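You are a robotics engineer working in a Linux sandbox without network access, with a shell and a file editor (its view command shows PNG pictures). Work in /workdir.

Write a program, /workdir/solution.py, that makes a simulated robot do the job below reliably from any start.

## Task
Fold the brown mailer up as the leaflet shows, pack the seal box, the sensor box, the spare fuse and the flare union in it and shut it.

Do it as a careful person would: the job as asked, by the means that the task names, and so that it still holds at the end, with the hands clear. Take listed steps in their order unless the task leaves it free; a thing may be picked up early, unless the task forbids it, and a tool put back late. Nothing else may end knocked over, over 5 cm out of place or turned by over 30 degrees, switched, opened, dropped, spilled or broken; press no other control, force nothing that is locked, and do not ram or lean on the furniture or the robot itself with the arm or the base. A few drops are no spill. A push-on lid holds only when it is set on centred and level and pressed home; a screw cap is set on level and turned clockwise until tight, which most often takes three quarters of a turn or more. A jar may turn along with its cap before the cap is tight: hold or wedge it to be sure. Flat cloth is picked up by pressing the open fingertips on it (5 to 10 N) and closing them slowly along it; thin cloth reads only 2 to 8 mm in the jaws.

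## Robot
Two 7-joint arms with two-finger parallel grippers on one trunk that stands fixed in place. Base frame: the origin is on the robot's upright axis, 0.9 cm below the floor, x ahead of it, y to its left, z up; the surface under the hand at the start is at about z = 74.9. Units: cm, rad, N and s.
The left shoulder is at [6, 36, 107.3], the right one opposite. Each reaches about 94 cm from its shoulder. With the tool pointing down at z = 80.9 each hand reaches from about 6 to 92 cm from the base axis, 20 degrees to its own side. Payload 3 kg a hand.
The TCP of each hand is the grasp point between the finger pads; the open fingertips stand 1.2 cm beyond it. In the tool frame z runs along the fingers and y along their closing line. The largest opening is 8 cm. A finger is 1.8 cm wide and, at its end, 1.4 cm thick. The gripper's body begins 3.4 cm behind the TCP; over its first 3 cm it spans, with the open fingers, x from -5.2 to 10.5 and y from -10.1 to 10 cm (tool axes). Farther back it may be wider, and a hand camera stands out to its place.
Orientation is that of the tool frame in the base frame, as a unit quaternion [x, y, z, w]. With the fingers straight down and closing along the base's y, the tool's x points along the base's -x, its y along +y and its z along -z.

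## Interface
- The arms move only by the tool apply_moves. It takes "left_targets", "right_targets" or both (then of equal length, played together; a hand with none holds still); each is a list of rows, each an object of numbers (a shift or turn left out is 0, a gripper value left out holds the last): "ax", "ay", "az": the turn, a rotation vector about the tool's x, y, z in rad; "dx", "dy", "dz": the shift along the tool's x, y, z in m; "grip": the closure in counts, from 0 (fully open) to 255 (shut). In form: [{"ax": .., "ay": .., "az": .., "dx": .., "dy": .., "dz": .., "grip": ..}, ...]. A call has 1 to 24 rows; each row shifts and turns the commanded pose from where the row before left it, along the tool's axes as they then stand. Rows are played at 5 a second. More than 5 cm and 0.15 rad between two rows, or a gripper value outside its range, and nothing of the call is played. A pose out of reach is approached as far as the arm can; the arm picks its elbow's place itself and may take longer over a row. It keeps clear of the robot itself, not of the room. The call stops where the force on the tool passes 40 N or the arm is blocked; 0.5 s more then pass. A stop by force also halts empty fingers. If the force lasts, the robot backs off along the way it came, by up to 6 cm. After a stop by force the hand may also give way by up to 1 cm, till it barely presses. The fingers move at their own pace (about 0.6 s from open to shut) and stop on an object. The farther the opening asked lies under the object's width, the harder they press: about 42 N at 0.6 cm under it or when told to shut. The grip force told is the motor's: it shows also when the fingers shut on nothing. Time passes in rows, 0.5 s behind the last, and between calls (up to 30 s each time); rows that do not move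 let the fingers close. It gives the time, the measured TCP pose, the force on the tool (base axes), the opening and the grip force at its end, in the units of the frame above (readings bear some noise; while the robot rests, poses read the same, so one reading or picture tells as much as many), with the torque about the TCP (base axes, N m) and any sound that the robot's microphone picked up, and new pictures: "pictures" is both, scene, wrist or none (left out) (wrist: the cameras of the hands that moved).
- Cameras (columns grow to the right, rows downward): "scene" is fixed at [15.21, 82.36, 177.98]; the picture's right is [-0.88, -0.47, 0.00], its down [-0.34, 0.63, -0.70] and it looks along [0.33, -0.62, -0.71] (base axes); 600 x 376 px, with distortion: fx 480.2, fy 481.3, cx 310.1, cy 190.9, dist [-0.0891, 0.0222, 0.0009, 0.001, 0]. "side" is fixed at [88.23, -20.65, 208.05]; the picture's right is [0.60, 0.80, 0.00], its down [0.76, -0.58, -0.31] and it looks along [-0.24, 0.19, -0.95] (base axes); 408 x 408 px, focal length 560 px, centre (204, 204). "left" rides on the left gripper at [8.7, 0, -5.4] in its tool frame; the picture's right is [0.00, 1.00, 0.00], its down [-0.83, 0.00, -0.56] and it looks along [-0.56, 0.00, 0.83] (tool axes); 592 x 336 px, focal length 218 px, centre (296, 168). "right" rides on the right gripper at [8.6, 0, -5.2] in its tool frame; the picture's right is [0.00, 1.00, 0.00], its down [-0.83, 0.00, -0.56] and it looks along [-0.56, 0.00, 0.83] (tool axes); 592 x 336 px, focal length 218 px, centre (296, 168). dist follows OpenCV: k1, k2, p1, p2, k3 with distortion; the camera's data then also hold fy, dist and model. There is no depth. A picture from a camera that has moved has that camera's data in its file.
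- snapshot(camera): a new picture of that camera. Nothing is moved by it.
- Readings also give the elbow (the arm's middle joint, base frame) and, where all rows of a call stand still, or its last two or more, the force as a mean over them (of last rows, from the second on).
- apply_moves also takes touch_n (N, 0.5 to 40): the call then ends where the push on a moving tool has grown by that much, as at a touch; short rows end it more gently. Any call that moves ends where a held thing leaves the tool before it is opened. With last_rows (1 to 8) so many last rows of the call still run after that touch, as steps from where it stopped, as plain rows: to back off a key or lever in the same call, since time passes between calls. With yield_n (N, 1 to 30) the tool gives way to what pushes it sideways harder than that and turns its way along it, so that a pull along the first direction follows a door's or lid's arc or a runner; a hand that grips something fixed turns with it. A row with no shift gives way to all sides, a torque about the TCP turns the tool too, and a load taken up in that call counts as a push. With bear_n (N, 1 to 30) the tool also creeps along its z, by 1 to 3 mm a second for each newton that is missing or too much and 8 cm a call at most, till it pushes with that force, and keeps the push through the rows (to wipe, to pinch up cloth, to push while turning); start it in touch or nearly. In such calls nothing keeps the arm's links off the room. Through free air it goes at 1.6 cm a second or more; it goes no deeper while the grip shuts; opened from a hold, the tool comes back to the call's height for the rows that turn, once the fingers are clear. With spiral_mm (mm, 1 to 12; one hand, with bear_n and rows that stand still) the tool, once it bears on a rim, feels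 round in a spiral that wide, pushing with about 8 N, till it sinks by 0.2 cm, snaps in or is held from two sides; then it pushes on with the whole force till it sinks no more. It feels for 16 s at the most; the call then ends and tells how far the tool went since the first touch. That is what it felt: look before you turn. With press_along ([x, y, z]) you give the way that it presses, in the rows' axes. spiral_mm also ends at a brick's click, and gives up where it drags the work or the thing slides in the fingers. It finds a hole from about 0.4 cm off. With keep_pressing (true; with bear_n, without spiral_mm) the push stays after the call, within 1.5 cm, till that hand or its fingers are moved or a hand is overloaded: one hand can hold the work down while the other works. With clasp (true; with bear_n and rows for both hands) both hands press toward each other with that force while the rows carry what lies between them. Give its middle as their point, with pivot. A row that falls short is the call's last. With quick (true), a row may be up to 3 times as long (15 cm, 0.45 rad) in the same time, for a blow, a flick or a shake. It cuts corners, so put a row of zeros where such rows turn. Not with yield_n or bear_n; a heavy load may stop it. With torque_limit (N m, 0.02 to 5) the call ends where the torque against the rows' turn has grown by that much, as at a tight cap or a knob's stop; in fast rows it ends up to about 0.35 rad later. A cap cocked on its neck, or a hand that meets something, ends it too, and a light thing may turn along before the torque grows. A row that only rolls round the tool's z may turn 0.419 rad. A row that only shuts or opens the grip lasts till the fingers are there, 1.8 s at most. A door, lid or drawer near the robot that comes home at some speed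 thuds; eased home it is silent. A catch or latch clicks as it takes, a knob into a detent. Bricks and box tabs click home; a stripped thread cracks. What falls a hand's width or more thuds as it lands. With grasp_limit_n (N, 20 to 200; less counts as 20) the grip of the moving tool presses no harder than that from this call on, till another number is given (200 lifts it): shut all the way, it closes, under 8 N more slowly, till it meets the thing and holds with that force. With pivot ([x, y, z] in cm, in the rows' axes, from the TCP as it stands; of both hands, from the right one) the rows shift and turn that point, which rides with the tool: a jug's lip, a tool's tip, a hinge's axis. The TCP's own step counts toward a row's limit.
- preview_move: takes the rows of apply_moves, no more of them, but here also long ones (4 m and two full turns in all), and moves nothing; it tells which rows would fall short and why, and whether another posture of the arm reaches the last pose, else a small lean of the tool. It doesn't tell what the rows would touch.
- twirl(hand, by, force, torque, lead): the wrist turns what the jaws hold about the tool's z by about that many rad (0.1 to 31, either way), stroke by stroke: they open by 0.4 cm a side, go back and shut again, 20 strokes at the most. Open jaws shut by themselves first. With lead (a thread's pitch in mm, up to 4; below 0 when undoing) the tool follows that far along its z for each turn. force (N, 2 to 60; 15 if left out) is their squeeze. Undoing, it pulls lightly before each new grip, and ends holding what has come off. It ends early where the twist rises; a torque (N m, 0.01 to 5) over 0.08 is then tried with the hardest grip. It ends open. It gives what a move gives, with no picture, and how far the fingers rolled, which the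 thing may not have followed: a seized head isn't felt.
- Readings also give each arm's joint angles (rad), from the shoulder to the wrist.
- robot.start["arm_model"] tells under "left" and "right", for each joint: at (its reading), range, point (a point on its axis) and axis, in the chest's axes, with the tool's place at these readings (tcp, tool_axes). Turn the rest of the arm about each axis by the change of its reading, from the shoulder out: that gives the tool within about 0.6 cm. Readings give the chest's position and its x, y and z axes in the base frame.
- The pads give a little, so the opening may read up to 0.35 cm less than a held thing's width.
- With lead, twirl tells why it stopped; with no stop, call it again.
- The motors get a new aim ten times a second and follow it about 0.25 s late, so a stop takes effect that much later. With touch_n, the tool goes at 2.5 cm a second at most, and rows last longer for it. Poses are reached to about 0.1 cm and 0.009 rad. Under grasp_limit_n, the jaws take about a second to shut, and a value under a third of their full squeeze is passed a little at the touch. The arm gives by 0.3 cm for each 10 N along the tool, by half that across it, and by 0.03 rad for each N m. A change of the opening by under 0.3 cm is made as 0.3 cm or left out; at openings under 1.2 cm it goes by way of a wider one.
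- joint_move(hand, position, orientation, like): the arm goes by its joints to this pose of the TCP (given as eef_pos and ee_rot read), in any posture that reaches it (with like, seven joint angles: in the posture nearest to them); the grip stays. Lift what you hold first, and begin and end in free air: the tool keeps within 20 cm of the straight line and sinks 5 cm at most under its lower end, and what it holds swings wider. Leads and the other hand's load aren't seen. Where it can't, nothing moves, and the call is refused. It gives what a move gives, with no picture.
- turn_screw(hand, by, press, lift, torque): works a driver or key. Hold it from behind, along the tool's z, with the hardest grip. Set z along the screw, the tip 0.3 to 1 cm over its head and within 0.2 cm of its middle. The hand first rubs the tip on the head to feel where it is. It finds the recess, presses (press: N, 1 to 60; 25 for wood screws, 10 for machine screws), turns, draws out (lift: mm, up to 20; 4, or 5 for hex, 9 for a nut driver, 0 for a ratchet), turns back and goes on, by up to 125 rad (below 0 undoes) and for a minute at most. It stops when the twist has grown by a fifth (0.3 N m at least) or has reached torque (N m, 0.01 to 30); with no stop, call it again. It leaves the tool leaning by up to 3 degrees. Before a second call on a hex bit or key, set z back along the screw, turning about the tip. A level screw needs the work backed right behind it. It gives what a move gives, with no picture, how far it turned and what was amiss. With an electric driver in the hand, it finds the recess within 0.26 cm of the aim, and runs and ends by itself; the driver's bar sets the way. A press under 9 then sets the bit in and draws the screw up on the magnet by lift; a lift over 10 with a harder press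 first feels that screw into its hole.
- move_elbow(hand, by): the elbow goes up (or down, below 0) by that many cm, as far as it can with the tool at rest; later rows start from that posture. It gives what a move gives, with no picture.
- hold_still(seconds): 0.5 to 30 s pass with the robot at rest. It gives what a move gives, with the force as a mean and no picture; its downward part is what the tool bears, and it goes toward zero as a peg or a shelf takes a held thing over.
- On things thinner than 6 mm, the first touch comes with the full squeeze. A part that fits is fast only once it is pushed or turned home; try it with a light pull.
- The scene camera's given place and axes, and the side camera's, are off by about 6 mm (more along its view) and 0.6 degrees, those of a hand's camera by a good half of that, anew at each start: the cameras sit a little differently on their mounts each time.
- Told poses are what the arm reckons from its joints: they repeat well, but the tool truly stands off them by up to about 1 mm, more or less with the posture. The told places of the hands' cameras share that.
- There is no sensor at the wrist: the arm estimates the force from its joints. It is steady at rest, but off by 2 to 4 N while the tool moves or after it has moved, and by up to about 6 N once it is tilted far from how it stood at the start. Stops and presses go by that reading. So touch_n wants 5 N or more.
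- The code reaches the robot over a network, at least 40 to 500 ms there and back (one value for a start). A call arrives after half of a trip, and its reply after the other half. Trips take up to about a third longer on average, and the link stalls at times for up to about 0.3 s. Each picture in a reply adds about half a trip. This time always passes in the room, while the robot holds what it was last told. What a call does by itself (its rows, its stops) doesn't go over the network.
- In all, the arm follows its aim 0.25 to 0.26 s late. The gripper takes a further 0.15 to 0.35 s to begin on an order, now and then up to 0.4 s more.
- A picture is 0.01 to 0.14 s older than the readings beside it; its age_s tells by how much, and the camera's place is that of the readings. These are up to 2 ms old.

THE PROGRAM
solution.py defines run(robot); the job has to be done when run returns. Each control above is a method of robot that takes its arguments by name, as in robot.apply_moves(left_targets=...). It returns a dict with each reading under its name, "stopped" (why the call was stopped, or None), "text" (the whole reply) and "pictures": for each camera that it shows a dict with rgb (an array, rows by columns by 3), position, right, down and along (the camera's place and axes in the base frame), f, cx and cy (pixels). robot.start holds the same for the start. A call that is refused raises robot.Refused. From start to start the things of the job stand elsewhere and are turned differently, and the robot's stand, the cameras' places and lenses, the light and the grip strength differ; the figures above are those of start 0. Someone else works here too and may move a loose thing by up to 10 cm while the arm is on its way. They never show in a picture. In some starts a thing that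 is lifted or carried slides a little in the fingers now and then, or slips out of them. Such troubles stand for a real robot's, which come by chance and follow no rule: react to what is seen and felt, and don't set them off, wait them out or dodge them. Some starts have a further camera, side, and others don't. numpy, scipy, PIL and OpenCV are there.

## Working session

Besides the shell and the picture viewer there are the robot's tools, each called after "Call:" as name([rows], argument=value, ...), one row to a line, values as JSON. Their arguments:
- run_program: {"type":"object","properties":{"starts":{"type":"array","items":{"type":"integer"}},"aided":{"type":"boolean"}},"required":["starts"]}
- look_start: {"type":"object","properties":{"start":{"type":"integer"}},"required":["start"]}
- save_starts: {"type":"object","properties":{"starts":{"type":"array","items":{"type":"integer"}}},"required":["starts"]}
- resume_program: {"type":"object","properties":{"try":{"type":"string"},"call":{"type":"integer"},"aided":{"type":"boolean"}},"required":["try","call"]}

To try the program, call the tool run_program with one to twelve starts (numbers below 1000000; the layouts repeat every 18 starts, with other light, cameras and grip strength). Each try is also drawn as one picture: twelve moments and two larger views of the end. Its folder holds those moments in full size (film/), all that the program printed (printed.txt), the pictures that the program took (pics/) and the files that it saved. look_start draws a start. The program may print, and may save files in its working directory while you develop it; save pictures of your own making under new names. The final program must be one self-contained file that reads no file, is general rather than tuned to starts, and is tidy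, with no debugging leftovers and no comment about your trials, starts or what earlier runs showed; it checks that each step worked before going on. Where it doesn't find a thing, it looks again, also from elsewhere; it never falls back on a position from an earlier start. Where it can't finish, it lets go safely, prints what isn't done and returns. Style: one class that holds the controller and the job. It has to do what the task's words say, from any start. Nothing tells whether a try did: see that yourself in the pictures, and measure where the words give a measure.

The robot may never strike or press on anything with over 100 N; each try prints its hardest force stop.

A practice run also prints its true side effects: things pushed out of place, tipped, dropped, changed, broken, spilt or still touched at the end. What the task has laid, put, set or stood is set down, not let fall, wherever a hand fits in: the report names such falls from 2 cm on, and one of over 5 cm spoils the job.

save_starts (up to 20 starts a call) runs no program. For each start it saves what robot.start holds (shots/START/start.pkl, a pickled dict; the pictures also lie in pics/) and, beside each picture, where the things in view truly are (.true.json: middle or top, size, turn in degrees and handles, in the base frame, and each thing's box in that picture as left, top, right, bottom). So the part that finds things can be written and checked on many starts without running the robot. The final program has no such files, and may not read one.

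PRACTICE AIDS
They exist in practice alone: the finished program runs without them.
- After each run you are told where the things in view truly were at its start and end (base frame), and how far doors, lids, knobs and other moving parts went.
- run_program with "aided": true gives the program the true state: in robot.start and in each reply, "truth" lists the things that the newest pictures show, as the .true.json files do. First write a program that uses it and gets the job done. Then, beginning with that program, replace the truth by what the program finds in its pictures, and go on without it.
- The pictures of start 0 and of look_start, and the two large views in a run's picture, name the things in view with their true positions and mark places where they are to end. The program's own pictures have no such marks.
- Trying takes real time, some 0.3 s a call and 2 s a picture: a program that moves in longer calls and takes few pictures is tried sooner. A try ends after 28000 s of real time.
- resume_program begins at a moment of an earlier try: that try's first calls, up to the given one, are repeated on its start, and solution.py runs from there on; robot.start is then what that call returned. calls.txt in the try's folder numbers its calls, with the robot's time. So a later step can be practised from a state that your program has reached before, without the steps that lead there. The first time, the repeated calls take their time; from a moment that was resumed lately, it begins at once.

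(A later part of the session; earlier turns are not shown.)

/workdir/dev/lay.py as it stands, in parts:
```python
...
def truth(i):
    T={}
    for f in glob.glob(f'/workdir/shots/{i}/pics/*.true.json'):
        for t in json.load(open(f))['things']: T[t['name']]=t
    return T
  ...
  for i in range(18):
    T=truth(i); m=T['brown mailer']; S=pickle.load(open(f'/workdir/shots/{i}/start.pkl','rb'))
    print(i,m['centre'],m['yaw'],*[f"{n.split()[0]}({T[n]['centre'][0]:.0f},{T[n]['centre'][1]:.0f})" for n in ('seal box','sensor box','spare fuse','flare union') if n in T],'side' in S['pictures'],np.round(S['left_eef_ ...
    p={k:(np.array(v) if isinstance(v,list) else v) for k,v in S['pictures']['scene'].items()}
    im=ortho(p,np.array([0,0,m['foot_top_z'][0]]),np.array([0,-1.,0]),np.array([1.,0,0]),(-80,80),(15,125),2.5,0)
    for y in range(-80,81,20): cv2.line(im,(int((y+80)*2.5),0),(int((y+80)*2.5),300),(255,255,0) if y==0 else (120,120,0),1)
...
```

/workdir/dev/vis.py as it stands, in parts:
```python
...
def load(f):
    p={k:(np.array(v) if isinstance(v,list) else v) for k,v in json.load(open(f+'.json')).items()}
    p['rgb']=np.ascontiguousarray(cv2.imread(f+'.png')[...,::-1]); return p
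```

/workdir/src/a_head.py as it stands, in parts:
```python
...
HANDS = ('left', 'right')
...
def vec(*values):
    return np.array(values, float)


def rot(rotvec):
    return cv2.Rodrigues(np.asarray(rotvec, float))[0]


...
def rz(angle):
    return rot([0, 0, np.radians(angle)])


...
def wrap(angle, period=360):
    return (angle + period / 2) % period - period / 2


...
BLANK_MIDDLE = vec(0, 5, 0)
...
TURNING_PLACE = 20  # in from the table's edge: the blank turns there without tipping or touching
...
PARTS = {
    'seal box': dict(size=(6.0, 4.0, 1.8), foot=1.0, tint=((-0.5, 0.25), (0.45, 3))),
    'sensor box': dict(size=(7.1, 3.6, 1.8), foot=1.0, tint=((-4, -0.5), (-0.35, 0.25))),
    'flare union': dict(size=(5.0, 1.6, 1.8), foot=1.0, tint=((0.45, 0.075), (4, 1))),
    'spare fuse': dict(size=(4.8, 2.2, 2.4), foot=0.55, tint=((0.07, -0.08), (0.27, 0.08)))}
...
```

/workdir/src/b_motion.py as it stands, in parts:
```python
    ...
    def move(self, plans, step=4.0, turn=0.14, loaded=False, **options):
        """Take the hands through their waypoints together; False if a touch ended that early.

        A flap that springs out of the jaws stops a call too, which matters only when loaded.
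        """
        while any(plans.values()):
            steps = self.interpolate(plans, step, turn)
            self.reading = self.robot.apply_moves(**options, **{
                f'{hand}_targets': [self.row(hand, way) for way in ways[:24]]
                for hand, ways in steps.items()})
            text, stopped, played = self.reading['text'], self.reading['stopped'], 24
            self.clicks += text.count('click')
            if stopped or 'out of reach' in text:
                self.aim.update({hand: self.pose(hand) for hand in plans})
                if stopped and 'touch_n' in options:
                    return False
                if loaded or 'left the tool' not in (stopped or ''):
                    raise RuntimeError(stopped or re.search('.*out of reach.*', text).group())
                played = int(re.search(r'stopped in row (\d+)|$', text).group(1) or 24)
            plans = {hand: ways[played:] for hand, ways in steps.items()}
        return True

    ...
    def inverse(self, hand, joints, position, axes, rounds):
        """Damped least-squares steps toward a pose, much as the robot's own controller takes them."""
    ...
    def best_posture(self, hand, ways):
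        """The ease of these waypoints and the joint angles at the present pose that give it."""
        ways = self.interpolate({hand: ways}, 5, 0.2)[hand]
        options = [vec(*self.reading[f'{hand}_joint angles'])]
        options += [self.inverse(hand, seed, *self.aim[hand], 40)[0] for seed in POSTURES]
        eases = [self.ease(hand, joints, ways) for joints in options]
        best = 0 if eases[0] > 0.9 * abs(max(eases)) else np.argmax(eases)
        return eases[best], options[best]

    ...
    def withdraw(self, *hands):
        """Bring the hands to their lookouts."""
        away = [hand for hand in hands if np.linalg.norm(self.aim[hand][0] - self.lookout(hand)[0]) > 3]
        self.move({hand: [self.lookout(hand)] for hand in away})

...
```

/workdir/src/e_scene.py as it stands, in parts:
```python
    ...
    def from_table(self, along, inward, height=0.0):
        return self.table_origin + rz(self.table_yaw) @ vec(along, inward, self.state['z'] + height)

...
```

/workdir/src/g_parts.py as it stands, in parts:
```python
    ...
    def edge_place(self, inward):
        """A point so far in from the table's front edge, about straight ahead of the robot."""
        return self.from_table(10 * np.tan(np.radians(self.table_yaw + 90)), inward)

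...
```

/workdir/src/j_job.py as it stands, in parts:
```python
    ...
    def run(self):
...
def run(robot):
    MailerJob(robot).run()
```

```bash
                xs = self.in_mailer(part['at'] + cuboid(*zip(-size, size)) @ rz(part['yaw']).T)[:, 0]
                self.packed[name] = xs.min(), xs.max()
                self.parts.pop(name, None)

    def is_in_box(self, point):
        return (abs(self.in_mailer(point))[:2] < (9, 5.5)).all()
E
cat > h_fold.py <<'E'

    # ---------------------------------------------------------------- placing the flat blank

    def drag_spots(self, goal, goal_yaw):
        """For each hand, the spot of the blank and the tool axes that suit a drag to this pose."""
        ends = [(self.from_mailer(BLANK_MIDDLE), self.state['yaw']), (goal, goal_yaw)]

        def heading(pair):
            return np.degrees(np.arctan2(pair[1][1] - pair[0][1], pair[1][0] - pair[0][0]))

        def cost(pair):
            total = (max(abs(wrap(heading(pair) + yaw + 90)) for _, yaw in ends) / 8
                     + np.linalg.norm(np.mean(pair, axis=0) - BLANK_MIDDLE) / 3
                     - np.linalg.norm(pair[1] - pair[0]) / 8)
            for (middle, yaw), (hand, spot) in itertools.product(ends, zip(HANDS, pair)):
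                place = middle + rz(yaw) @ (spot - BLANK_MIDDLE)
                reach = np.linalg.norm((place - self.arms[hand]['points'][1])[:2])
                total += 5 * max(0, 4 - self.on_table(place)[1], reach - 76)
            return total

        best = min((pair for pair in itertools.permutations(DRAG_SPOTS, 2)
                    if np.linalg.norm(pair[1] - pair[0]) > 23), key=cost)
        return {'left': (best[0], down(heading(best) + 180)), 'right': (best[1], down(heading(best)))}

    def is_at_edge(self):
        """Whether the blank lies square to the table with its front wall over the edge."""
        along, inward, _ = self.on_table(self.from_mailer(TCP)) - self.on_table(self.edge_place(7))
        return abs(wrap(self.table_yaw - self.state['yaw'])) < 3.5 and abs(inward) < 0.7 and abs(along) < 3

    def drag_toward_edge(self):
        """Slide the blank under two lightly pressed hands; big turns are made well on the table."""
        start, yaw = self.from_mailer(BLANK_MIDDLE), self.state['yaw']
        turn = wrap(self.table_yaw - yaw)
        turning = abs(turn) > 25
        goal = self.edge_place(TURNING_PLACE if turning else 7 + BLANK_MIDDLE[1])
        goal, turn = start + DRAG_GAIN * (goal - start), DRAG_GAIN * np.clip(turn, -60, 60)
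        spots = self.drag_spots(goal, yaw + turn)

        def tips(shares, height):
            plans = {hand: [] for hand in HANDS}
            for share, (hand, (spot, axes)) in itertools.product(shares, spots.items()):
                middle = start + (goal - start) * min(1, share * (3 if turning else 1))
                turned = rz(yaw + turn * share)
                plans[hand].append((middle + turned @ (spot - BLANK_MIDDLE + (0, 0, height + TIP[2])),
                                    turned @ axes, 0.5))
            return plans

        slide = tips(np.linspace(0, 1, 10), CARD - 0.42)
        for hand in HANDS:
            self.prepare(hand, slide[hand])
        self.move(tips([0], 6))
        self.confirm(*HANDS)
        self.move(tips([0], 0.7), step=2)
        self.move(tips([0], CARD - 0.42), step=0.2)
        self.move(slide, step=1.5)
        self.move(tips([1], 6))

    # ---------------------------------------------------------------- holding the mailer

    def press_ways(self, point, axes, gap, depth, approach):
        """Waypoints by which open fingertips come to press on a point of the mailer."""
        touch = vec(*point) + (0, 0, 0.9 * abs(axes[2, 0]))
        return [self.way(touch + offset, axes, gap=gap) for offset in (*approach, (0, 0, 0.5), (0, 0, -depth))]

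    def press(self, hand, ways):
        self.prepare(hand, ways)
        self.go(hand, *ways[:-2])
        self.confirm(hand)
        self.exits[hand] = ways[-2::-1]
        self.go(hand, ways[-2], step=2.5)
        self.go(hand, ways[-1], step=0.3)
        if self.pose(hand)[0][2] - ways[-1][0][2] < 0.15:
            raise RuntimeError('the holding hand does not feel the mailer')

    def pinch_ways(self, hand, offset):
        """Waypoints from the hand's side to a pinch on the front wall, offset toward that side."""
        return [self.way(point, ry(15) @ down(0), TCP, 3.5, SIDE[hand]) for point in
                ((20, -9, 14), (offset, -9, 11), (offset, -5.8, 9), (offset, -WALL_Y, 4.9))]

    def hold_front(self, hand, offset, place, yaw):
        """Pinch the front wall, slide the mailer to this pose if need be and keep it down there."""
        if hand in self.exits:
            return
        ways, before = self.pinch_ways(hand, offset), dict(self.state)
        far = np.linalg.norm(place - self.from_mailer(TCP)) > 1.5 or abs(wrap(yaw - before['yaw'])) > 4
        if far:
            self.state.update(x=place[0], y=place[1], yaw=yaw)
        there, after, self.state = self.pinch_ways(hand, offset), self.state, before
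        self.prepare(hand, ways + there[::-1])
        self.go(hand, *ways[:2])
        self.confirm(hand, OTHER[hand])
        self.go(hand, *ways[2:], step=2)
        self.grip(hand, 0, grasp_limit_n=200)
        position, axes, _ = there[-1]
        if far:
            self.go(hand, self.lifted(hand, 0.3), (position + vec(0, 0, 0.3), axes, None), step=2, turn=0.08)
        self.go(hand, (position - vec(0, 0, 0.3), axes, None), step=0.3)
        self.state, self.exits[hand] = after, [(None, None, 3.5)] + there[-2::-1]
        self.inspect()
        if np.linalg.norm((self.in_mailer(position) - (offset * SIDE[hand], -WALL_Y, 4.9)) * (0.5, 1, 0)) > 0.7:
            raise RuntimeError('the front wall slipped in the fingers')

    def release(self, *hands):
        for hand in hands:
            if hand in self.exits:
                ways = self.exits.pop(hand)
                self.go(hand, ways[0], step=1)
                self.go(hand, *ways[1:], step=3)

    # ---------------------------------------------------------------- front and back wall

    def front_push(self, x, y, z):
        return self.way((x, y, z), rx(30) @ down(-90), TIP_FAR, 0.5)

    def front_arc(self, x, hinge_y, angles, radii):
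        """Fingertips swinging up about a crease, starting from the front."""
        cos, sin = cos_sin(vec(*angles))
        return [self.front_push(x, y, z) for y, z in zip(hinge_y - radii * cos, CARD / 2 + radii * sin)]

    def reach_under(self, x, onward):
        """Bring the right fingertips under the front wall where it overhangs the table."""
        ways = [self.front_push(x, y, z) for y, z in ((-13.5, 10), (-12.6, 3), (-12.6, -2), (-10.5, -2))]
        self.prepare('right', ways + onward)
        self.go('right', *ways[:3], step=3)
        self.go('right', ways[3], step=1)

    def crease_back(self):
        """Hold the lid down and swing the rest up, which leaves the lid clear of the table."""
        up, back = np.arange(-4, 70, 4), np.arange(64, 23, -4)
        swing = self.front_arc(7, WALL_Y, up, 16.2 - up / 100)
        self.press('left', self.press_ways((-6.5, 14.7, CARD), ry(-15) @ down(180), 8, 0.6,
                                           [(-4, 2, 17), (0, 0, 5)]))
        self.reach_under(7, swing)
        self.go('right', *swing, step=1.5)
        self.wait(5)
        self.go('right', *self.front_arc(7, WALL_Y, back, 16.2 - back / 100),
                *self.front_arc(7, WALL_Y, (22, 50), vec(20, 21)), step=2)
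        self.state.update(back=25, base=25)
        self.release('left')

    def raise_front(self):
        """Fold the front wall far over and hold it there, so that it springs back to upright."""
        angles = np.r_[-15:148:9]
        swing = self.front_arc(3.2, -WALL_Y, angles, np.interp(angles, (0, 60), (4.9, 4.6)))
        self.state['base'] = 0
        self.press('left', self.press_ways((-2, 3.3, CARD), down(90), 8, 0.95, [(0, 0, 16), (0, 0, 8)]))
        self.reach_under(3.2, swing)
        self.go('right', *swing, step=1)
        self.go('right', *self.front_arc(3.2, -WALL_Y, (152, 157, 162), 4.6), step=0.12)
        self.wait(CREASE_TIME)
        self.go('right', *self.front_arc(3.2, -WALL_Y, range(135, 59, -15), 4.5),
                *self.front_arc(3.2, -WALL_Y, (70, 80), vec(12, 19)))
        self.state.update({'front': 92, 'left front ear': -35, 'right front ear': -35})
        self.withdraw('right')
        self.release('left')

    def raise_back(self):
        """Turn the lid toward the right arm, sweep it over by its edge and press the back crease."""
        edge = self.table_origin[0]
        place = vec(min(edge + 12, max(53, edge + 4)), 2, self.state['z'])
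        if np.linalg.norm(place - self.from_mailer(TCP)) > 2 or abs(wrap(self.state['yaw'] + 125)) > 5:
            self.hold_front('left', 3, place, -125)
            self.release('left')
            self.inspect('base', 'back')

        def arc(angles, radius, lean=-15):
            return [self.way((2, WALL_Y + radius * cos, CARD / 2 + radius * sin), rx(lean) @ down(-90),
                             TIP_NEAR, 8) for cos, sin in map(cos_sin, angles)]

        start = self.state['back'] + 0.7 * self.state['lid']
        come = arc([start + 18], 28) + arc([start - 6], 24.5)
        sweep = arc([start - 5], 20.6) + arc(np.linspace(start, 143, 24), 20.2)
        slide = arc([143], 16, -25) + arc([141], 8, -25) + arc([139], 5.2, -25)
        leave = (arc([138], 5.2, -25) + arc([138, *np.linspace(130, 75, 8)], 20.3, -25)
                 + arc([75], 26, -25))
        self.state['base'] = 0
        self.press('left', self.press_ways((-18.5, 0, CARD), ry(-18) @ down(180), 6.5, 0.9,
                                           [(-3, 0, 14), (0, 0, 7)]))
        self.prepare('right', come + sweep + slide + leave)
        self.go('right', *come)
        self.go('right', sweep[0], step=1)
        self.go('right', *sweep[1:], step=2)
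        self.go('right', *slide, step=1)
        self.go('right', *arc((147, 153, 158), 5.2, -25), step=0.12)
        self.wait(CREASE_TIME)
        self.go('right', *leave, step=2)
        self.state.update({'back': 90, 'lid': 5, 'left back ear': -26, 'right back ear': -26})
        self.release('left')

    # ---------------------------------------------------------------- ears and side walls

    def hold_for(self, hand):
        """The other hand holds the mailer on the bench while this one works on its side."""
        self.release(hand)
        self.withdraw(hand)
        self.hold_front(OTHER[hand], 6.6, self.bench(), -90)

    def fold_back_ear(self, hand):
        """Stroke the ear round with the outside of a finger, the hand turning under the wing."""
        def finger(angle, away=TCP):
            heading = np.interp(angle, (-40, 0, 20, 45, 90), (20, 0, -40, -75, -100))
            stand_off = CARD / 2 + np.abs(cos_sin(angle + heading)) @ (0.75, 0.9)
            point = vec(9.48, 5.72, 3.4) + rz(-angle) @ (4.3, stand_off, 0) + away
            return self.way(point, rz(heading) @ ry(33) @ down(0), (0, 4.7, 1.2), 8, SIDE[hand])

        self.hold_for(hand)
        start = np.clip(self.state[f'{hand} back ear'] - 12, -55, -38)
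        come = [finger(start, (9, 0, 8)), finger(start, (4, 0, 0)), finger(start)]
        stroke = [finger(angle) for angle in (*range(-30, 151, 10), 156)]
        leave = [finger(angle) for angle in range(140, 69, -14)] + [finger(70, (1, -1, 5)), finger(70, (8, -3, 7))]
        self.prepare(hand, come + stroke + leave)
        self.go(hand, come[0])
        self.go(hand, *come[1:], step=2.5)
        self.go(hand, *stroke, step=1, turn=0.1)
        self.wait(CREASE_TIME)
        self.go(hand, *leave)
        self.state[f'{hand} back ear'] = 90

    def fold_front_ear(self, hand):
        def finger(angle, radius=4.0, height=2.6):
            stand_off = CARD / 2 + np.abs(cos_sin(angle)) @ (0.9, 0.7)
            point = vec(9.48, -5.77, height) + rz(angle) @ (radius, -stand_off, 0)
            return self.way(point, rx(10) @ down(-90), (0, 4.7, 1.2), 8, SIDE[hand])

        self.hold_for(hand)
        start = np.clip(self.state[f'{hand} front ear'] - 20, -75, -55)
        come = [finger(start, 4.5, 9), finger(start)]
        stroke = [finger(angle) for angle in range(-42, 139, 10)]
        leave = [finger(angle) for angle in range(126, 69, -14)] + [finger(70, height=9)]
        self.prepare(hand, come + stroke + leave)
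        self.go(hand, *come, step=3)
        self.go(hand, *stroke, step=1)
        self.wait(CREASE_TIME)
        self.go(hand, *leave)
        self.state[f'{hand} front ear'] = 90

    def right_back_wall(self, hand):
        """Push the lid forward from behind until the back wall stays upright."""
        ways = [self.way(point, down(-90), TIP_NEAR, 8, SIDE[hand]) for point in
                ((18, 0, 26), (8, 15, 26), (8, 15, 19.5), (8, 3, 19.5), (8, 10, 19.5), (8, 10, 26))]
        self.prepare(hand, ways)
        self.go(hand, *ways[:3])
        self.go(hand, ways[3], step=1.5)
        self.go(hand, *ways[4:], step=1.5)

    def roll_side(self, hand):
        """Lift a side flap, stand it against the ears and roll its liner over into the box."""
        self.hold_for(hand)
        if not self.locked:
            self.right_back_wall(hand)
        side, holder, gap = SIDE[hand], OTHER[hand], 4.6
        held, held_axes = self.aim[holder]
        pivot = self.from_mailer((-22.2 * side, 0, 0))

        def tilted(angle):
            tilt = rot(rz(self.state['yaw']) @ (0, -np.radians(angle) * side, 0))
            return pivot + tilt @ (held + vec(0, 0, min(angle, 0.3)) - pivot), tilt @ held_axes, None

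        def under(angle, radius):
            (cos, sin), late = cos_sin(angle), np.clip(angle / 35 - 1, 0, 1)
            return self.way((10.65 + radius * cos, -1, radius * sin + 0.35 * late - 0.2),
                            rx(10 * late) @ ry(25 - 25 * late) @ down(-90 * late),
                            (0, gap / 2 + 0.7, 1.2), gap, side)

        come = [under(20, 20), under(8, 14.5), under(11, 11.2)]
        stand = [under(angle, np.interp(angle, (25, 90), (11, 10.6))) for angle in range(30, 96, 5)]
        roll = [self.way((x, -1, z), rx(10) @ down(-90), (0, gap / 2, 1.2), gap, side) for x, z in
                ((9.2, 10.5), (7.6, 9.8), (6.4, 8.6), (5.7, 7.4), (5.5, 6.3), (5.5, 2.4))]
        self.prepare(hand, come + stand + roll)
        self.go(hand, come[0])
        self.move({hand: [come[1]], holder: [tilted(6)]}, step=1.5)
        self.go(hand, come[2], step=1)
        self.move({hand: [under(15, 11.1), under(20, 11), under(25, 11)],
                   holder: [tilted(4), tilted(2), tilted(0)]}, step=0.5)
        self.go(hand, *stand, step=1.5)
        self.go(hand, *roll, step=0.5)
        self.lock_side(hand)

    def lock_side(self, hand):
        """Squeeze liner and wall together and press on their top until the tabs click home."""
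        def jaws(x, height, gap=None):
            return self.way((x, -1, height), rx(10) @ down(-90), TIP, gap, SIDE[hand])

        self.clicks = 0
        self.go(hand, jaws(8.4, 2.4, 3.4), STAY, jaws(9.3, 2.4, 2.8), STAY, step=0.3, grasp_limit_n=200)
        for _ in range(8):
            self.go(hand, jaws(9.4, 2.15), *[(None, None, 0)] * 6)
            if self.gap(hand) < 1.1:
                break
            self.grip(hand, self.gap(hand) + 0.7)
        for height in (1.6, 1.2, 1.0):
            self.go(hand, jaws(9.45, height), *[STAY] * 3, step=0.2)
            if self.clicks >= 2:
                break
        self.grip(hand, 1.25, rows=3)
        self.go(hand, jaws(9.5, 1.25), *[STAY] * 10, step=0.2)
        self.go(hand, jaws(9.5, 2.4), step=0.5)
        self.grip(hand, 4)
        self.go(hand, jaws(9.5, 10), jaws(20, 14))
        self.state.update({f'{hand} {panel}': 90 for panel in ('wall', 'top', 'liner')})
        if self.clicks >= 2:
            self.state.update({'front': 90, 'back': 90, f'{hand} front ear': 90, f'{hand} back ear': 90})
            self.locked.add(hand)

    # ---------------------------------------------------------------- the lid

    def lid_lean(self):
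        """How far the lid is past upright, toward shut."""
        return self.state['back'] + self.state['lid'] - 90

    def open_lid(self):
        """Bend the lid back, so that it stays clear of a hand in the box."""
        def finger(lean, radius=13.5):
            return self.way(LID_HINGE + rx(lean) @ (-5, -CARD / 2, radius), rx(10) @ down(-90), TIP_FAR, 0.5)

        self.hold_for('left')
        come = [finger(20, 20), finger(20)]
        stroke = [finger(lean) for lean in range(10, -51, -10)]
        self.prepare('left', come + stroke)
        self.go('left', *come)
        self.go('left', *stroke, *[STAY] * 15, *stroke[:1:-1], finger(-5, 20), step=2)
        self.state['lid'] = -18

    def fold_wing(self, hand):
        """Stroke a wing forward from behind and squeeze it flat on the lid."""
        side, gap = SIDE[hand], 4.5
        self.release(hand)
        self.withdraw(hand)
        self.hold_front(OTHER[hand], 1.3, self.bench(), -90)
        lean = rx(self.lid_lean())

        def finger(x, y, z=4.65):
            return self.way(LID_HINGE + lean @ (x, y, z), lean @ ry(65) @ down(0), (-0.9, gap / 2, 1.2), gap, side)

        come = [finger(20, 2.9, 12), finger(16, 2.9), finger(13.1, 2.9)]
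        stroke = [finger(x, y) for x, y in ((13.1, 1.3), (12.5, -0.7), (11.1, -2.3), (8.8, -3.0), (6, -2.6))]
        leave = [finger(8.8, -3.0), finger(14, -3.0), finger(20, -3.0, 12)]
        self.prepare(hand, come + stroke + leave)
        self.go(hand, *come, step=3)
        self.go(hand, *stroke, step=0.5)
        self.grip(hand, 0, rows=8, grasp_limit_n=200)
        self.grip(hand, gap)
        self.go(hand, *leave, step=2)
        self.state[f'{hand} wing'] = 95

    def brace(self):
        """The left hand holds the box down by the top of its left wall."""
        if 'left' not in self.exits:
            self.press('left', self.press_ways((-10.25, 0, 5.5), ry(-37) @ down(180), 7, 0.77,
                                               [(-8, 0, 10), (0, 0, 2)]))
            self.inspect('lid')

    def fold_tuck(self):
        """Pinch the tuck and turn it forward while the lid gives way backward."""
        def jaws(lean, turn, gap=None, off=0):
            point = LID_HINGE + rx(lean) @ (2, 0, LID_LENGTH) + rx(turn) @ (0, 0, 3 + off)
            return self.way(point, rx(turn) @ down(0), TCP, gap)

        self.brace()
        start = vec(self.lid_lean(), self.lid_lean() + self.state['tuck'])
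        come = [self.way((20, 4, 27), down(0), gap=7), jaws(*start, 7, 6), jaws(*start, 7)]
        turn = [jaws(*pose) for pose in np.linspace(start, (-32, 64), 13)]
        relax = [jaws(*pose) for pose in np.linspace((-32, 64), (-16, 38), 6)]
        self.prepare('right', come + turn + relax)
        self.go('right', *come, step=3)
        self.grip('right', 0)
        self.go('right', *turn, turn=0.07)
        self.wait(8)
        self.go('right', *relax, turn=0.07)
        self.grip('right', 5)
        self.go('right', jaws(-16, 38, off=6), self.way((12, 4, 27), down(0)))
        self.state.update(lid=-15, tuck=53)

    def shut_lid(self):
        """Straddle lid and tuck: one finger leads the lid over, bends the tuck in behind the
        front wall, and the other presses the lid home."""
        gap = 6.3

        def on_tuck(lean, bend, tilt):
            point = LID_HINGE + rx(lean) @ (0, 0, LID_LENGTH) + rx(lean + bend) @ (0, CARD / 2, 3.4)
            return self.way(point, rx(-tilt) @ down(0), (0, gap / 2, 1.2), gap)

        def on_lid(lean, tilt=0):
            return self.way(LID_HINGE + rx(lean) @ (0, CARD / 2, 7.3), rx(-tilt) @ down(0), (0, -gap / 2, 1.2), gap)

        self.brace()
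        start = int(min(self.lid_lean(), 40)) - 20
        come = [self.way((12, 6, 27), down(0), gap=gap), self.way((0, 9, 24), down(0), (0, gap / 2, 1.2)),
                on_tuck(start, 55, 0)]
        lead = [on_tuck(lean, np.interp(lean, (-25, 15), (58, 72)), np.interp(lean, (10, 45), (0, 9)))
                for lean in np.linspace(start + 5, 45, 15)]
        bend = [on_tuck(*pose) for pose in np.linspace((45, 72, 9), (47, 108, 16), 6)]
        enter = [on_tuck(lean, 108, 63 - lean) for lean in (52, 57, 62, 66, 69)]
        home = [on_lid(69, -3)] + [on_lid(lean) for lean in (74, 79, 84, 88, 91, 94)]
        self.prepare('right', come + lead + bend + enter + home)
        self.go('right', *come, step=3)
        for ways in (lead, bend, enter, home):
            self.go('right', *ways, step=0.6)
        self.wait(5)
        self.go('right', on_lid(85), self.way((0, -3, 16), down(0)))
        self.state.update({'lid': 90, 'tuck': 90, 'left wing': 90, 'right wing': 90})
        self.release('left')
E
cat > j_job.py <<'E'

    # ---------------------------------------------------------------- the job

    def confirm(self, *hands):
        """Just before touching the mailer, see that it has not been moved meanwhile."""

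    def back_off(self):
        """Let go of everything and draw the hands out along their fingers."""
        for hand in sorted(HANDS, key=lambda hand: hand in self.exits):
            position, axes = self.aim[hand]
            out = position - 5 * axes[:, 2]
            ways = self.exits.pop(hand, None) or [
                (None, None, min(self.gap(hand) + 1.5, 8)), (out, None, None),
                (vec(*out[:2], self.state['z'] + 26), None, None)]
            for way in ways if position[2] < self.state['z'] + 26 else []:
                try:
                    self.go(hand, way, step=2)
                except (RuntimeError, self.robot.Refused) as error:
                    print(f'While backing off the {hand} hand: {error}')

    def until(self, goal, is_done, action, creases=(), tries=3):
        """Look and act in turn until the goal is seen to be met."""
        for left in range(tries, -1, -1):
            try:
                if self.table_outline is not None and self.calibrated:
                    self.note_parts(self.inspect(*creases))
                if is_done():
                    return
                if left:
                    action()
            except (RuntimeError, self.robot.Refused) as error:
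                print(f'While trying to {goal}: {error}')
                self.back_off()
        raise RuntimeError(f'could not {goal}')

    def bend(self, crease, least, action, *others):
        self.until(f'fold the {crease} crease', lambda: self.state[crease] > least, action, (crease, *others))

    def fold_box(self):
        self.until('find the mailer', lambda: self.calibrated, self.survey)
        self.until('clear the table', lambda: not self.parts_in_the_way(), self.clear_a_part, tries=10)
        self.until('bring the blank to the edge', self.is_at_edge, self.drag_toward_edge, tries=9)
        self.bend('back', 14, self.crease_back, 'base')
        self.bend('front', 82, self.raise_front, 'base', 'left front ear', 'right front ear')
        self.bend('back', 80, self.raise_back, 'lid', 'left back ear', 'right back ear')
        for hand in ('right', 'left'):
            self.bend(f'{hand} back ear', 55, lambda: self.fold_back_ear(hand), 'back')
            self.bend(f'{hand} front ear', 55, lambda: self.fold_front_ear(hand))
            self.until(f'lock the {hand} side', lambda: hand in self.locked, lambda: self.roll_side(hand),
                       (f'{hand} wall',))

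    def pack_box(self):
        self.until('open the lid wide', lambda: self.lid_lean() < -8, self.open_lid, ('lid',))
        self.release(*HANDS)
        for name in PACKING:
            self.until(f'pack the {name}', lambda: name in self.packed, lambda: self.pack(name), tries=6)

    def shut_box(self):
        for hand in HANDS:
            self.bend(f'{hand} wing', 80, lambda: self.fold_wing(hand), 'lid')
        self.release(*HANDS)
        self.bend('tuck', 38, self.fold_tuck, 'lid')
        self.bend('lid', 84, self.shut_lid)

    def run(self):
        stages = {'folding the mailer': self.fold_box, 'packing it': self.pack_box, 'shutting it': self.shut_box}
        for number, stage in enumerate(stages.values()):
            try:
                stage()
            except RuntimeError as error:
                self.back_off()
                print(f'Stopped: {error}. Not done: {", ".join(list(stages)[number:])}.')
                return
        print('The mailer is folded, packed and shut.')


def run(robot):
    MailerJob(robot).run()
E
python - <<'E'
s=open('a_head.py').read()
s=s.replace("NOMINAL_TABLE_Z = 74.5\n","""NOMINAL_TABLE_Z = 74.5
TURNING_PLACE = 20  # in from the table's edge: the blank turns there without tipping or touching
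DRAG_GAIN = 1.08  # the blank lags a little behind the fingertips
CREASE_TIME = 13  # seconds that an overbent crease is held, to take its set
GRASP_PITCH = 8
""")
s=s.replace("        self.tints = {}\n","        self.tints = {}\n        self.calibrated = False\n")
open('a_head.py','w').write(s)
s=open('f_survey.py').read()
s=s.replace("        self.note_parts(views)\n\n","        self.note_parts(views)\n        self.calibrated = True\n\n")
open('f_survey.py','w').write(s)
s=open('j_job.py').read()
s=s.replace("self.table_outline is not None and self.calibrated","self.calibrated")
open('j_job.py','w').write(s)
s=open('e_scene.py').read()
s=s.replace("""                if self.sample(view['clear'], ring).min() < 0.5 or self.sample(ground, ring).mean() < 0.45:
                    continue
                sightings.append(self.fit_part(name, view, hull))""","""                lies_free = self.sample(ground, ring).mean() > 0.45 or self.is_in_box(flat.mean(axis=0))
                if lies_free and self.sample(view['clear'], ring).min() > 0.5:
                    sightings.append(self.fit_part(name, view, hull))""")
open('e_scene.py','w').write(s)
E
cat > ../dev/wrap.py <<'E'


# ======== development wrapper (not part of the final program)
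import pickle, time, copy, traceback, base64
np.set_printoptions(precision=2, suppress=True, linewidth=200)
TN={'front':'front wall','back':'back wall','lid':'lid','tuck':'tuck flap'}
for _h in HANDS: TN.update({f'{_h} {a}':f'{_h} {b}' for a,b in (('front ear','front ear'),('back ear','back ear'),('wing','lid wing'),('wall','outer wall'),('top','wall top'),('liner','inner wall'))})
KEEP=('aim','state','tints','calibrated','table_origin','table_yaw','table_outline','parts','packed','locked','exits')
class Spy:
    def __init__(s,robot):
        s.r=robot; s.start=robot.start; s.Refused=robot.Refused; s.n=0; s.truth={}; s.calls=[]; s.t=0; s.fresh=set(); s.note(robot.start)
    def note(s,rep):
        s.t=rep.get('time',s.t)
        for t in rep.get('truth') or []: s.truth[t['name']]=t; s.fresh.add(t['name'])
    def __getattr__(s,name):
        def call(**kw):
            s.n+=1
            if name!='snapshot': s.fresh=set()
            rep=getattr(s.r,name)(**kw); s.note(rep)
            s.calls.append((s.n,name,{k:v for k,v in rep.items() if k not in ('pictures','truth','text','arm_model')},[l for l in rep['text'].splitlines() if l.startswith(('heard','stopped in')) or 'out of reach' in l],copy.deepcopy(s.job.aim),list(s.job.stack)))
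            return rep
        return call
class Dev(MailerJob):
    def __init__(s,robot):
        s.lines=[]; s.stack=[]; s.looks=[]; s.marks={}; s.steps=0; s.skip=0
        super().__init__(Spy(robot)); s.robot.job=s
    def say(s,*a): s.lines.append(f'{s.robot.n} t{s.robot.t:.0f} '+' '.join(str(x) for x in a))
    def make_view(s,hand,p):
        s.looks.append(dict(n=s.robot.n,hand=hand,pos=list(p['position']),reading={k:v for k,v in s.reading.items() if k.startswith(HANDS)},truth={k:s.robot.truth[k] for k in s.robot.fresh},stack=list(s.stack),**{k:copy.deepcopy(getattr(s,k)) for k in KEEP}))
        return super().make_view(hand,p)
    def locate(s,views,creases=()):
        fit=super().locate(views,creases); s.report(f'fit {fit:.2f}'); return fit
    def report(s,tag):
        T=s.robot.truth; st=s.state; m=T.get('brown mailer'); ab=lambda n:''.join(w[0] for w in TN.get(n,'B').split())
        e=f"err {st['x']-m['centre'][0]:.2f} {st['y']-m['centre'][1]:.2f} {st['z']+.15-m['centre'][2]:.2f} {wrap(st['yaw']-m['yaw']):.1f} tilt {m['tilt']}" if m else ''
        tr=lambda n:T['brown mailer '+TN[n]]['now'] if 'brown mailer '+TN.get(n,'') in s.robot.fresh else None
        s.say(tag,f"({st['x']:.1f},{st['y']:.1f},{st['yaw']:.1f})",e,*[f"{ab(n)}={st[n]:.0f}"+('' if tr(n) is None else f"/{tr(n):.0f}") for n in PANELS if (abs(st[n])>2.5 or abs(tr(n) or 0)>2.5) and not (s.is_locked(n) and abs((tr(n) or 90)-90)<4)])
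    def survey(s):
        super().survey(); s.report(f"survey scale {s.state['scale']:.4f} edge {s.table_origin[0]:.1f} {s.table_yaw:.1f}")
    def until(s,goal,*a,**k):
        s.steps+=1
        if s.steps<s.skip: return
        if s.steps>LAST: raise SystemExit
        s.marks[s.steps]=(s.robot.n,s.robot.t,{k:copy.deepcopy(getattr(s,k)) for k in KEEP}); s.say('== step',s.steps,goal)
        return super().until(goal,*a,**k)
    def release(s,*h):
        if s.steps>=s.skip: super().release(*h)
    def back_off(s):
        s.say('!!',traceback.format_exc().strip().splitlines()[-1][:200],[f'{f.name}:{f.lineno}' for f in traceback.extract_tb(__import__('sys').exc_info()[2]) if f.name not in ('inner','go','move','until')])
        if DEBUG_LOOK: s.look(*HANDS); s.report('at failure')
        super().back_off()
def _trace(name):
    f=getattr(Dev,name)
    def inner(s,*a,**k):
        s.stack.append(name); n0=len(s.robot.calls)
        try: return f(s,*a,**k)
        finally:
            s.stack.pop(); C=[c for c in s.robot.calls[n0:] if 'left_wrist_force' in c[2]]
            s.say(' ',name,*[x if isinstance(x,str) else round(float(x)) for x in a if isinstance(x,(str,int,float))],'Fmax',*[round(max([np.linalg.norm(c[2][h+'_wrist_force']) for c in C],default=0)) for h in HANDS],*[l[:110] for c in C for l in c[3] if c[5][-1]==name],
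                  *({'pick':[s.gap(h) for h in HANDS],'look_into_box':[(n[:4],np.round(v,1).tolist(),*([s.in_mailer(vec(*s.robot.truth[n]['centre'])).round(1).tolist(),s.robot.truth[n]['yaw'],s.robot.truth[n]['tilt']] if n in s.robot.truth else [])) for n,v in s.packed.items()]}.get(name,[])))
    setattr(Dev,name,inner)
for _n in 'feel_table search_part pick park pack look_into_box drag_toward_edge hold_front crease_back raise_front raise_back fold_back_ear fold_front_ear right_back_wall roll_side lock_side open_lid fold_wing fold_tuck shut_lid'.split(): _trace(_n)
def run(robot):
    j=Dev(robot); t0=time.time(); c0=time.process_time()
    if RESUME:
        j.skip,n,d=pickle.loads(base64.b64decode(RESUME)); j.__dict__.update(d); j.robot.n=n
    try: j.run()
    except SystemExit: pass
    except Exception: print(traceback.format_exc())
    finally:
        j.say('real',round(time.time()-t0),'cpu',round(time.process_time()-c0))
        open('log.txt','w').write('\n'.join(j.lines)+'\n'); pickle.dump(dict(calls=j.robot.calls,looks=j.looks,marks=j.marks),open('log.pkl','wb'))
E
cat > ../build.py <<'E'
"""build.py [final | last=N] [resume=RUN:STEP] [look=1]"""
import sys,glob,pickle,base64
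a=dict(x.split('=') for x in sys.argv[1:] if '=' in x)
src=''.join(open(f).read() for f in sorted(glob.glob('/workdir/src/*.py')))
if 'final' not in sys.argv:
    res=None
    if 'resume' in a:
        r,k=a['resume'].split(':'); n,t,d=pickle.load(open(glob.glob(f'/workdir/runs/{r}*/log.pkl')[0] if '_' not in r else f'/workdir/runs/{r}/log.pkl','rb'))['marks'][int(k)]
        res=base64.b64encode(pickle.dumps((int(k),n,d))); print('resume at call',n,'time',t)
    src+=open('/workdir/dev/wrap.py').read()+f"LAST={a.get('last',99)}\nDEBUG_LOOK={a.get('look',0)}\nRESUME={res!r}\n"
compile(src,'solution.py','exec'); open('/workdir/solution.py','w').write(src); print(len(src.splitlines()),'lines')
E
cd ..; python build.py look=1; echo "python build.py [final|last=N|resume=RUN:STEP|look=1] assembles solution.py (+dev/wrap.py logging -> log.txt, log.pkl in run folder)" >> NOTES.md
```

```text
1448 lines
```

```bash
cd /workdir/dev; cat > mock.py <<'E'
import glob,pickle,sys,inspect,time
exec(''.join(open(f).read() for f in sorted(glob.glob('/workdir/src/*.py'))))
from lay import truth
np.set_printoptions(precision=2,suppress=True,linewidth=200)
class Fake:
    class Refused(Exception): pass
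    def __init__(s,i): s.start=pickle.load(open(f'/workdir/shots/{i}/start.pkl','rb')); s.rep=dict(s.start); s.t=0
    def set(s,h):
        p,R=s.j.aim[h]; s.rep[h+'_eef_pos']=p+(0,0,.3); s.rep[h+'_ee_rot']=Rotation.from_matrix(R).as_quat(); s.rep.update(text='click click',stopped=None); return dict(s.rep)
    def apply_moves(s,**k):
        for h in HANDS:
            q=vec(*s.rep[h+'_joint angles']); p,R=s.cmd[h]
            for r in k.get(h+'_targets',[]):
                d=vec(r['dx'],r['dy'],r['dz']); a=vec(r['ax'],r['ay'],r['az']); assert np.linalg.norm(d)<.05 and np.linalg.norm(a)<.15
                p=p+R@d*100; R=R@rot(a); q,m,_,_=s.j.inverse(h,q,p,R,8)
                if m>.02: s.miss.add((h[0],caller()))
            s.cmd[h]=p,R; s.rep[h+'_joint angles']=q; rep=s.set(h); assert np.allclose(p,s.j.aim[h][0],atol=.01)
        s.t+=.2*max(len(k.get(h+'_targets',[])) for h in HANDS)+.8
        return rep
    def joint_move(s,hand,like,**k): s.rep[hand+'_joint angles']=like; s.t+=2; return s.set(hand)
    def hold_still(s,seconds): s.t+=seconds; return s.rep
def caller(): return [f.function for f in inspect.stack(0) if f.function not in ('caller','apply_moves','move','go','grip','prepare','withdraw')][0]
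class M(MailerJob):
    def survey(s):
        T=truth(s.i); m=T['brown mailer']; s.state.update(x=m['centre'][0],y=m['centre'][1],z=m['foot_top_z'][0],yaw=m['yaw']); s.calibrated=True
        for r in pickle.load(open(f'../runs/035_start{s.i}/log.pkl','rb')):
            for t in r.get('truth') or []: T[t['name']]=t
        e,s.table_yaw,u0,u1=TAB[s.i]; s.table_origin=vec(e,0,0); s.table_outline=cv2.convexHull(np.float32([s.from_table(u,v)[:2] for u in (u0,u1) for v in (0,70)]))
        s.parts={n:dict(at=vec(*T[n]['centre'][:2],s.state['z']),yaw=T[n]['yaw'],length=T[n]['size'][0],width=T[n]['size'][1]) for n in PARTS}; s.real=dict(s.parts)
    def inspect(s,*c): s.withdraw(*[h for h in HANDS if h not in s.exits]); return []
    def look(s,*h): return []
    def confirm(s,*h): pass
    def note_parts(s,v): s.parts.update({n:dict(p) for n,p in s.real.items() if n not in s.packed})
    def gap(s,h): return 1.05
    def parking_place(s,n,h):
        p=super().parking_place(n,h); s.next=p; return p
    def plan_grasp(s,n):
        r=super().plan_grasp(n); print(f" [{n[:4]} {s.parts[n]['at'][0]:.0f},{s.parts[n]['at'][1]:.0f} {r[0][0]} {r[1]:.0f} p{r[2]}]",end=''); return r
    def park(s,n):
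        super().park(n); s.real[n]=dict(s.real[n],at=s.next,yaw=0)
    def look_into_box(s,h):
        for n in PARTS:
            if n not in s.parts: s.packed[n]={'fl':(5,7.2),'se':(-7.2,-3) if n[2]=='a' else (1,4.7),'sp':(-2,0)}[n[:2]]
    def drag_toward_edge(s):
        yaw=s.state['yaw']; turn=wrap(s.table_yaw-yaw); super().drag_toward_edge(); yaw+=np.clip(turn,-60,60)
        p=s.edge_place(TURNING_PLACE if abs(turn)>25 else 12)-rz(yaw)@BLANK_MIDDLE; s.state.update(x=p[0],y=p[1],yaw=yaw)
    def prepare(s,h,w):
        s.withdraw(h); e,q=s.best_posture(h,w)
        if e<LIM: print(f' {caller()}({h[0]}) {e:.2f}/q{q[2]:.1f}',end='')
        super().prepare(h,w)
TAB={0:(30.9,-97,-63,66),1:(34.2,-90,-66,63),2:(36.2,-89,-71,58),4:(39.9,-101,-62,67),5:(49.1,-99,-61,69),6:(40.3,-87,-79,50),8:(42.1,-103.7,-55,74),9:(40.6,-96,-74,55),10:(39,-99.8,-70,60),13:(36.6,-85,-72,57),16:(39.4,-78.6,-84,44),17:(42.3,-80.5,-82,48)}
LIM=float(sys.argv[1])
for i in map(int,sys.argv[2:]) if sys.argv[2:] else TAB:
    f=Fake(i); j=M(f); j.i=i; f.j=j; f.cmd=dict(j.aim); f.miss=set(); print(i,end=':'); t0=time.time(); j.run(); print('   miss',f.miss,'sim',round(f.t),'cpu',round(time.time()-t0))
E
python mock.py 9 0; python mock.py 0.45 5 8 13 16 17
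```

```text
0: [seal 60,18 l 208 p8] pick(l) 0.45/q0.0 [sens 57,30 l 182 p8] pick(l) 0.45/q0.7 [flar 61,-23 r 119 p8] pick(r) 0.45/q0.0 drag_toward_edge(l) 0.38/q0.8 drag_toward_edge(r) 0.38/q0.8 press(l) 0.34/q1.0 reach_under(r) -0.10/q0.9 press(l) -2.06/q2.1 reach_under(r) -0.10/q0.9 hold_front(l) 0.19/q2.0 press(l) 0.29/q2.0 raise_back(r) 0.67/q0.8 hold_front(l) 0.82/q2.0 fold_back_ear(r) 0.45/q1.6 fold_front_ear(r) 0.70/q1.7 right_back_wall(r) 1.28/q1.7 roll_side(r) 0.50/q1.7 hold_front(r) 0.82/q0.1 fold_back_ear(l) 0.45/q1.6 fold_front_ear(l) 0.70/q1.7 roll_side(l) 0.50/q1.1 open_lid(l) 1.50/q1.7 [flar 49,-39 r 180 p8] pick(r) 0.45/q0.1 [seal 51,42 l 180 p8] pick(l) 0.45/q1.7 [sens 65,36 l 180 p8] pick(l) 0.45/q1.8 [spar 64,-35 r 116 p8] pick(r) 0.45/q-0.4 hold_front(r) 0.82/q-0.3 fold_wing(l) 0.58/q0.1 hold_front(l) 0.82/q0.1 fold_wing(r) 0.58/q-0.3 press(l) 0.78/q0.2 fold_tuck(r) 0.92/q1.8 shut_lid(r) 1.01/q1.7The mailer is folded, packed and shut.
   miss {('l', 'inspect'), ('l', 'press'), ('l', 'release')} sim 774 cpu 8
5: [seal 80,16 l 252 p8] pick(l) 0.45/q0.0 [sens 60,16 l 144 p8] pick(l) 0.45/q0.4 [spar 55,-35 r 96 p8] pick(r) 0.45/q0.0 drag_toward_edge(l) 0.38/q0.3 drag_toward_edge(r) 0.38/q0.8 drag_toward_edge(l) 0.38/q0.3 drag_toward_edge(r) 0.38/q0.7 press(l) 0.34/q0.4 reach_under(r) -0.10/q1.5 press(l) -2.79/q-0.7 reach_under(r) -0.10/q1.5 press(l) 0.29/q0.1 fold_back_ear(r) 0.39/q1.5 fold_back_ear(l) 0.39/q1.5 [flar 71,-36 r 214 p8] pick(r) 0.45/q0.1 [seal 65,42 l 180 p8] pick(l) 0.45/q1.7 [sens 74,35 l 180 p8] pick(l) 0.45/q1.8 [spar 52,-39 r 180 p8] pick(r) 0.45/q1.0The mailer is folded, packed and shut.
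   miss {('l', 'release'), ('l', 'inspect'), ('l', 'press')} sim 795 cpu 8
8: [seal 56,21 l 187 p8] pick(l) 0.45/q0.1 [sens 83,2 r 212 p22] pick(r) 0.36/q0.0 [flar 62,-38 r 167 p8] pick(r) 0.45/q-0.2 drag_toward_edge(l) 0.38/q0.4 drag_toward_edge(r) 0.38/q0.1 press(l) 0.34/q0.6 reach_under(r) -0.10/q1.0 press(l) -2.11/q0.6 reach_under(r) -0.10/q1.0 press(l) 0.29/q-0.2 fold_back_ear(r) 0.45/q1.7 fold_back_ear(l) 0.44/q1.6 [flar 55,-53 r 180 p8] pick(r) 0.45/q0.1 [seal 62,43 l 180 p8] pick(l) 0.45/q1.7 [sens 49,-43 r 180 p8] pick(r) 0.45/q1.1 [spar 65,-47 r 228 p8] pick(r) 0.45/q0.6The mailer is folded, packed and shut.
   miss {('l', 'release'), ('l', 'inspect'), ('l', 'press')} sim 779 cpu 10
13: [seal 58,36 l 253 p8] pick(l) 0.45/q0.1 [flar 63,-12 r 158 p8] pick(r) 0.45/q0.1 [spar 44,-10 r 155 p8] pick(r) 0.45/q0.7 drag_toward_edge(l) 0.38/q0.8 drag_toward_edge(r) 0.38/q1.3 drag_toward_edge(l) 0.38/q0.7 drag_toward_edge(r) 0.38/q1.6 drag_toward_edge(l) 0.39/q0.8 drag_toward_edge(r) 0.38/q1.7 drag_toward_edge(l) 0.39/q0.8 drag_toward_edge(r) 0.38/q1.7 press(l) 0.34/q0.9 reach_under(r) -0.10/q0.9 press(l) 0.32/q0.9 reach_under(r) -0.10/q0.9 hold_front(l) 0.34/q2.0 press(l) 0.29/q1.9 fold_back_ear(r) 0.41/q1.6 fold_back_ear(l) 0.41/q1.6 [flar 49,-37 r 180 p8] pick(r) 0.45/q0.2 [seal 56,44 l 180 p8] pick(l) 0.45/q1.7 [sens 39,39 l 120 p8] pick(l) 0.45/q1.5 [spar 58,-44 r 180 p8] pick(r) 0.44/q-0.2The mailer is folded, packed and shut.
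   miss set() sim 837 cpu 9
16: [flar 69,-10 r 175 p8] pick(r) 0.45/q-0.0 [spar 79,-9 r 109 p8]While trying to clear the table: there is no free place for the spare fuse
 [spar 79,-9 r 109 p8]While trying to clear the table: there is no free place for the spare fuse
 [spar 79,-9 r 109 p8]While trying to clear the table: there is no free place for the spare fuse
 [spar 79,-9 r 109 p8]While trying to clear the table: there is no free place for the spare fuse
 [spar 79,-9 r 109 p8]While trying to clear the table: there is no free place for the spare fuse
 [spar 79,-9 r 109 p8]While trying to clear the table: there is no free place for the spare fuse
 [spar 79,-9 r 109 p8]While trying to clear the table: there is no free place for the spare fuse
 [spar 79,-9 r 109 p8]While trying to clear the table: there is no free place for the spare fuse
 [spar 79,-9 r 109 p8]While trying to clear the table: there is no free place for the spare fuse
Stopped: could not clear the table. Not done: folding the mailer, packing it, shutting it.
   miss set() sim 22 cpu 1
17: [seal 55,41 l 95 p8] pick(l) 0.45/q-0.0 [flar 81,2 l 183 p22] pick(l) 0.36/q-0.7 [spar 57,-11 r 165 p8] pick(r) 0.45/q0.1 drag_toward_edge(l) 0.38/q0.7 drag_toward_edge(r) 0.38/q0.4 drag_toward_edge(l) 0.38/q0.7 drag_toward_edge(r) 0.38/q0.4 press(l) 0.34/q1.0 reach_under(r) -0.09/q1.9 press(l) 0.32/q1.0 reach_under(r) -0.10/q1.0 press(l) 0.29/q1.7 fold_back_ear(r) 0.43/q1.7 fold_back_ear(l) 0.42/q1.6 [flar 57,51 l 180 p8] pick(l) 0.45/q1.7 [seal 50,42 l 180 p8] pick(l) 0.45/q1.8 [sens 63,42 l 213 p8] pick(l) 0.45/q-0.7 [spar 65,-35 r 180 p8] pick(r) 0.45/q0.1The mailer is folded, packed and shut.
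   miss set() sim 802 cpu 9
```

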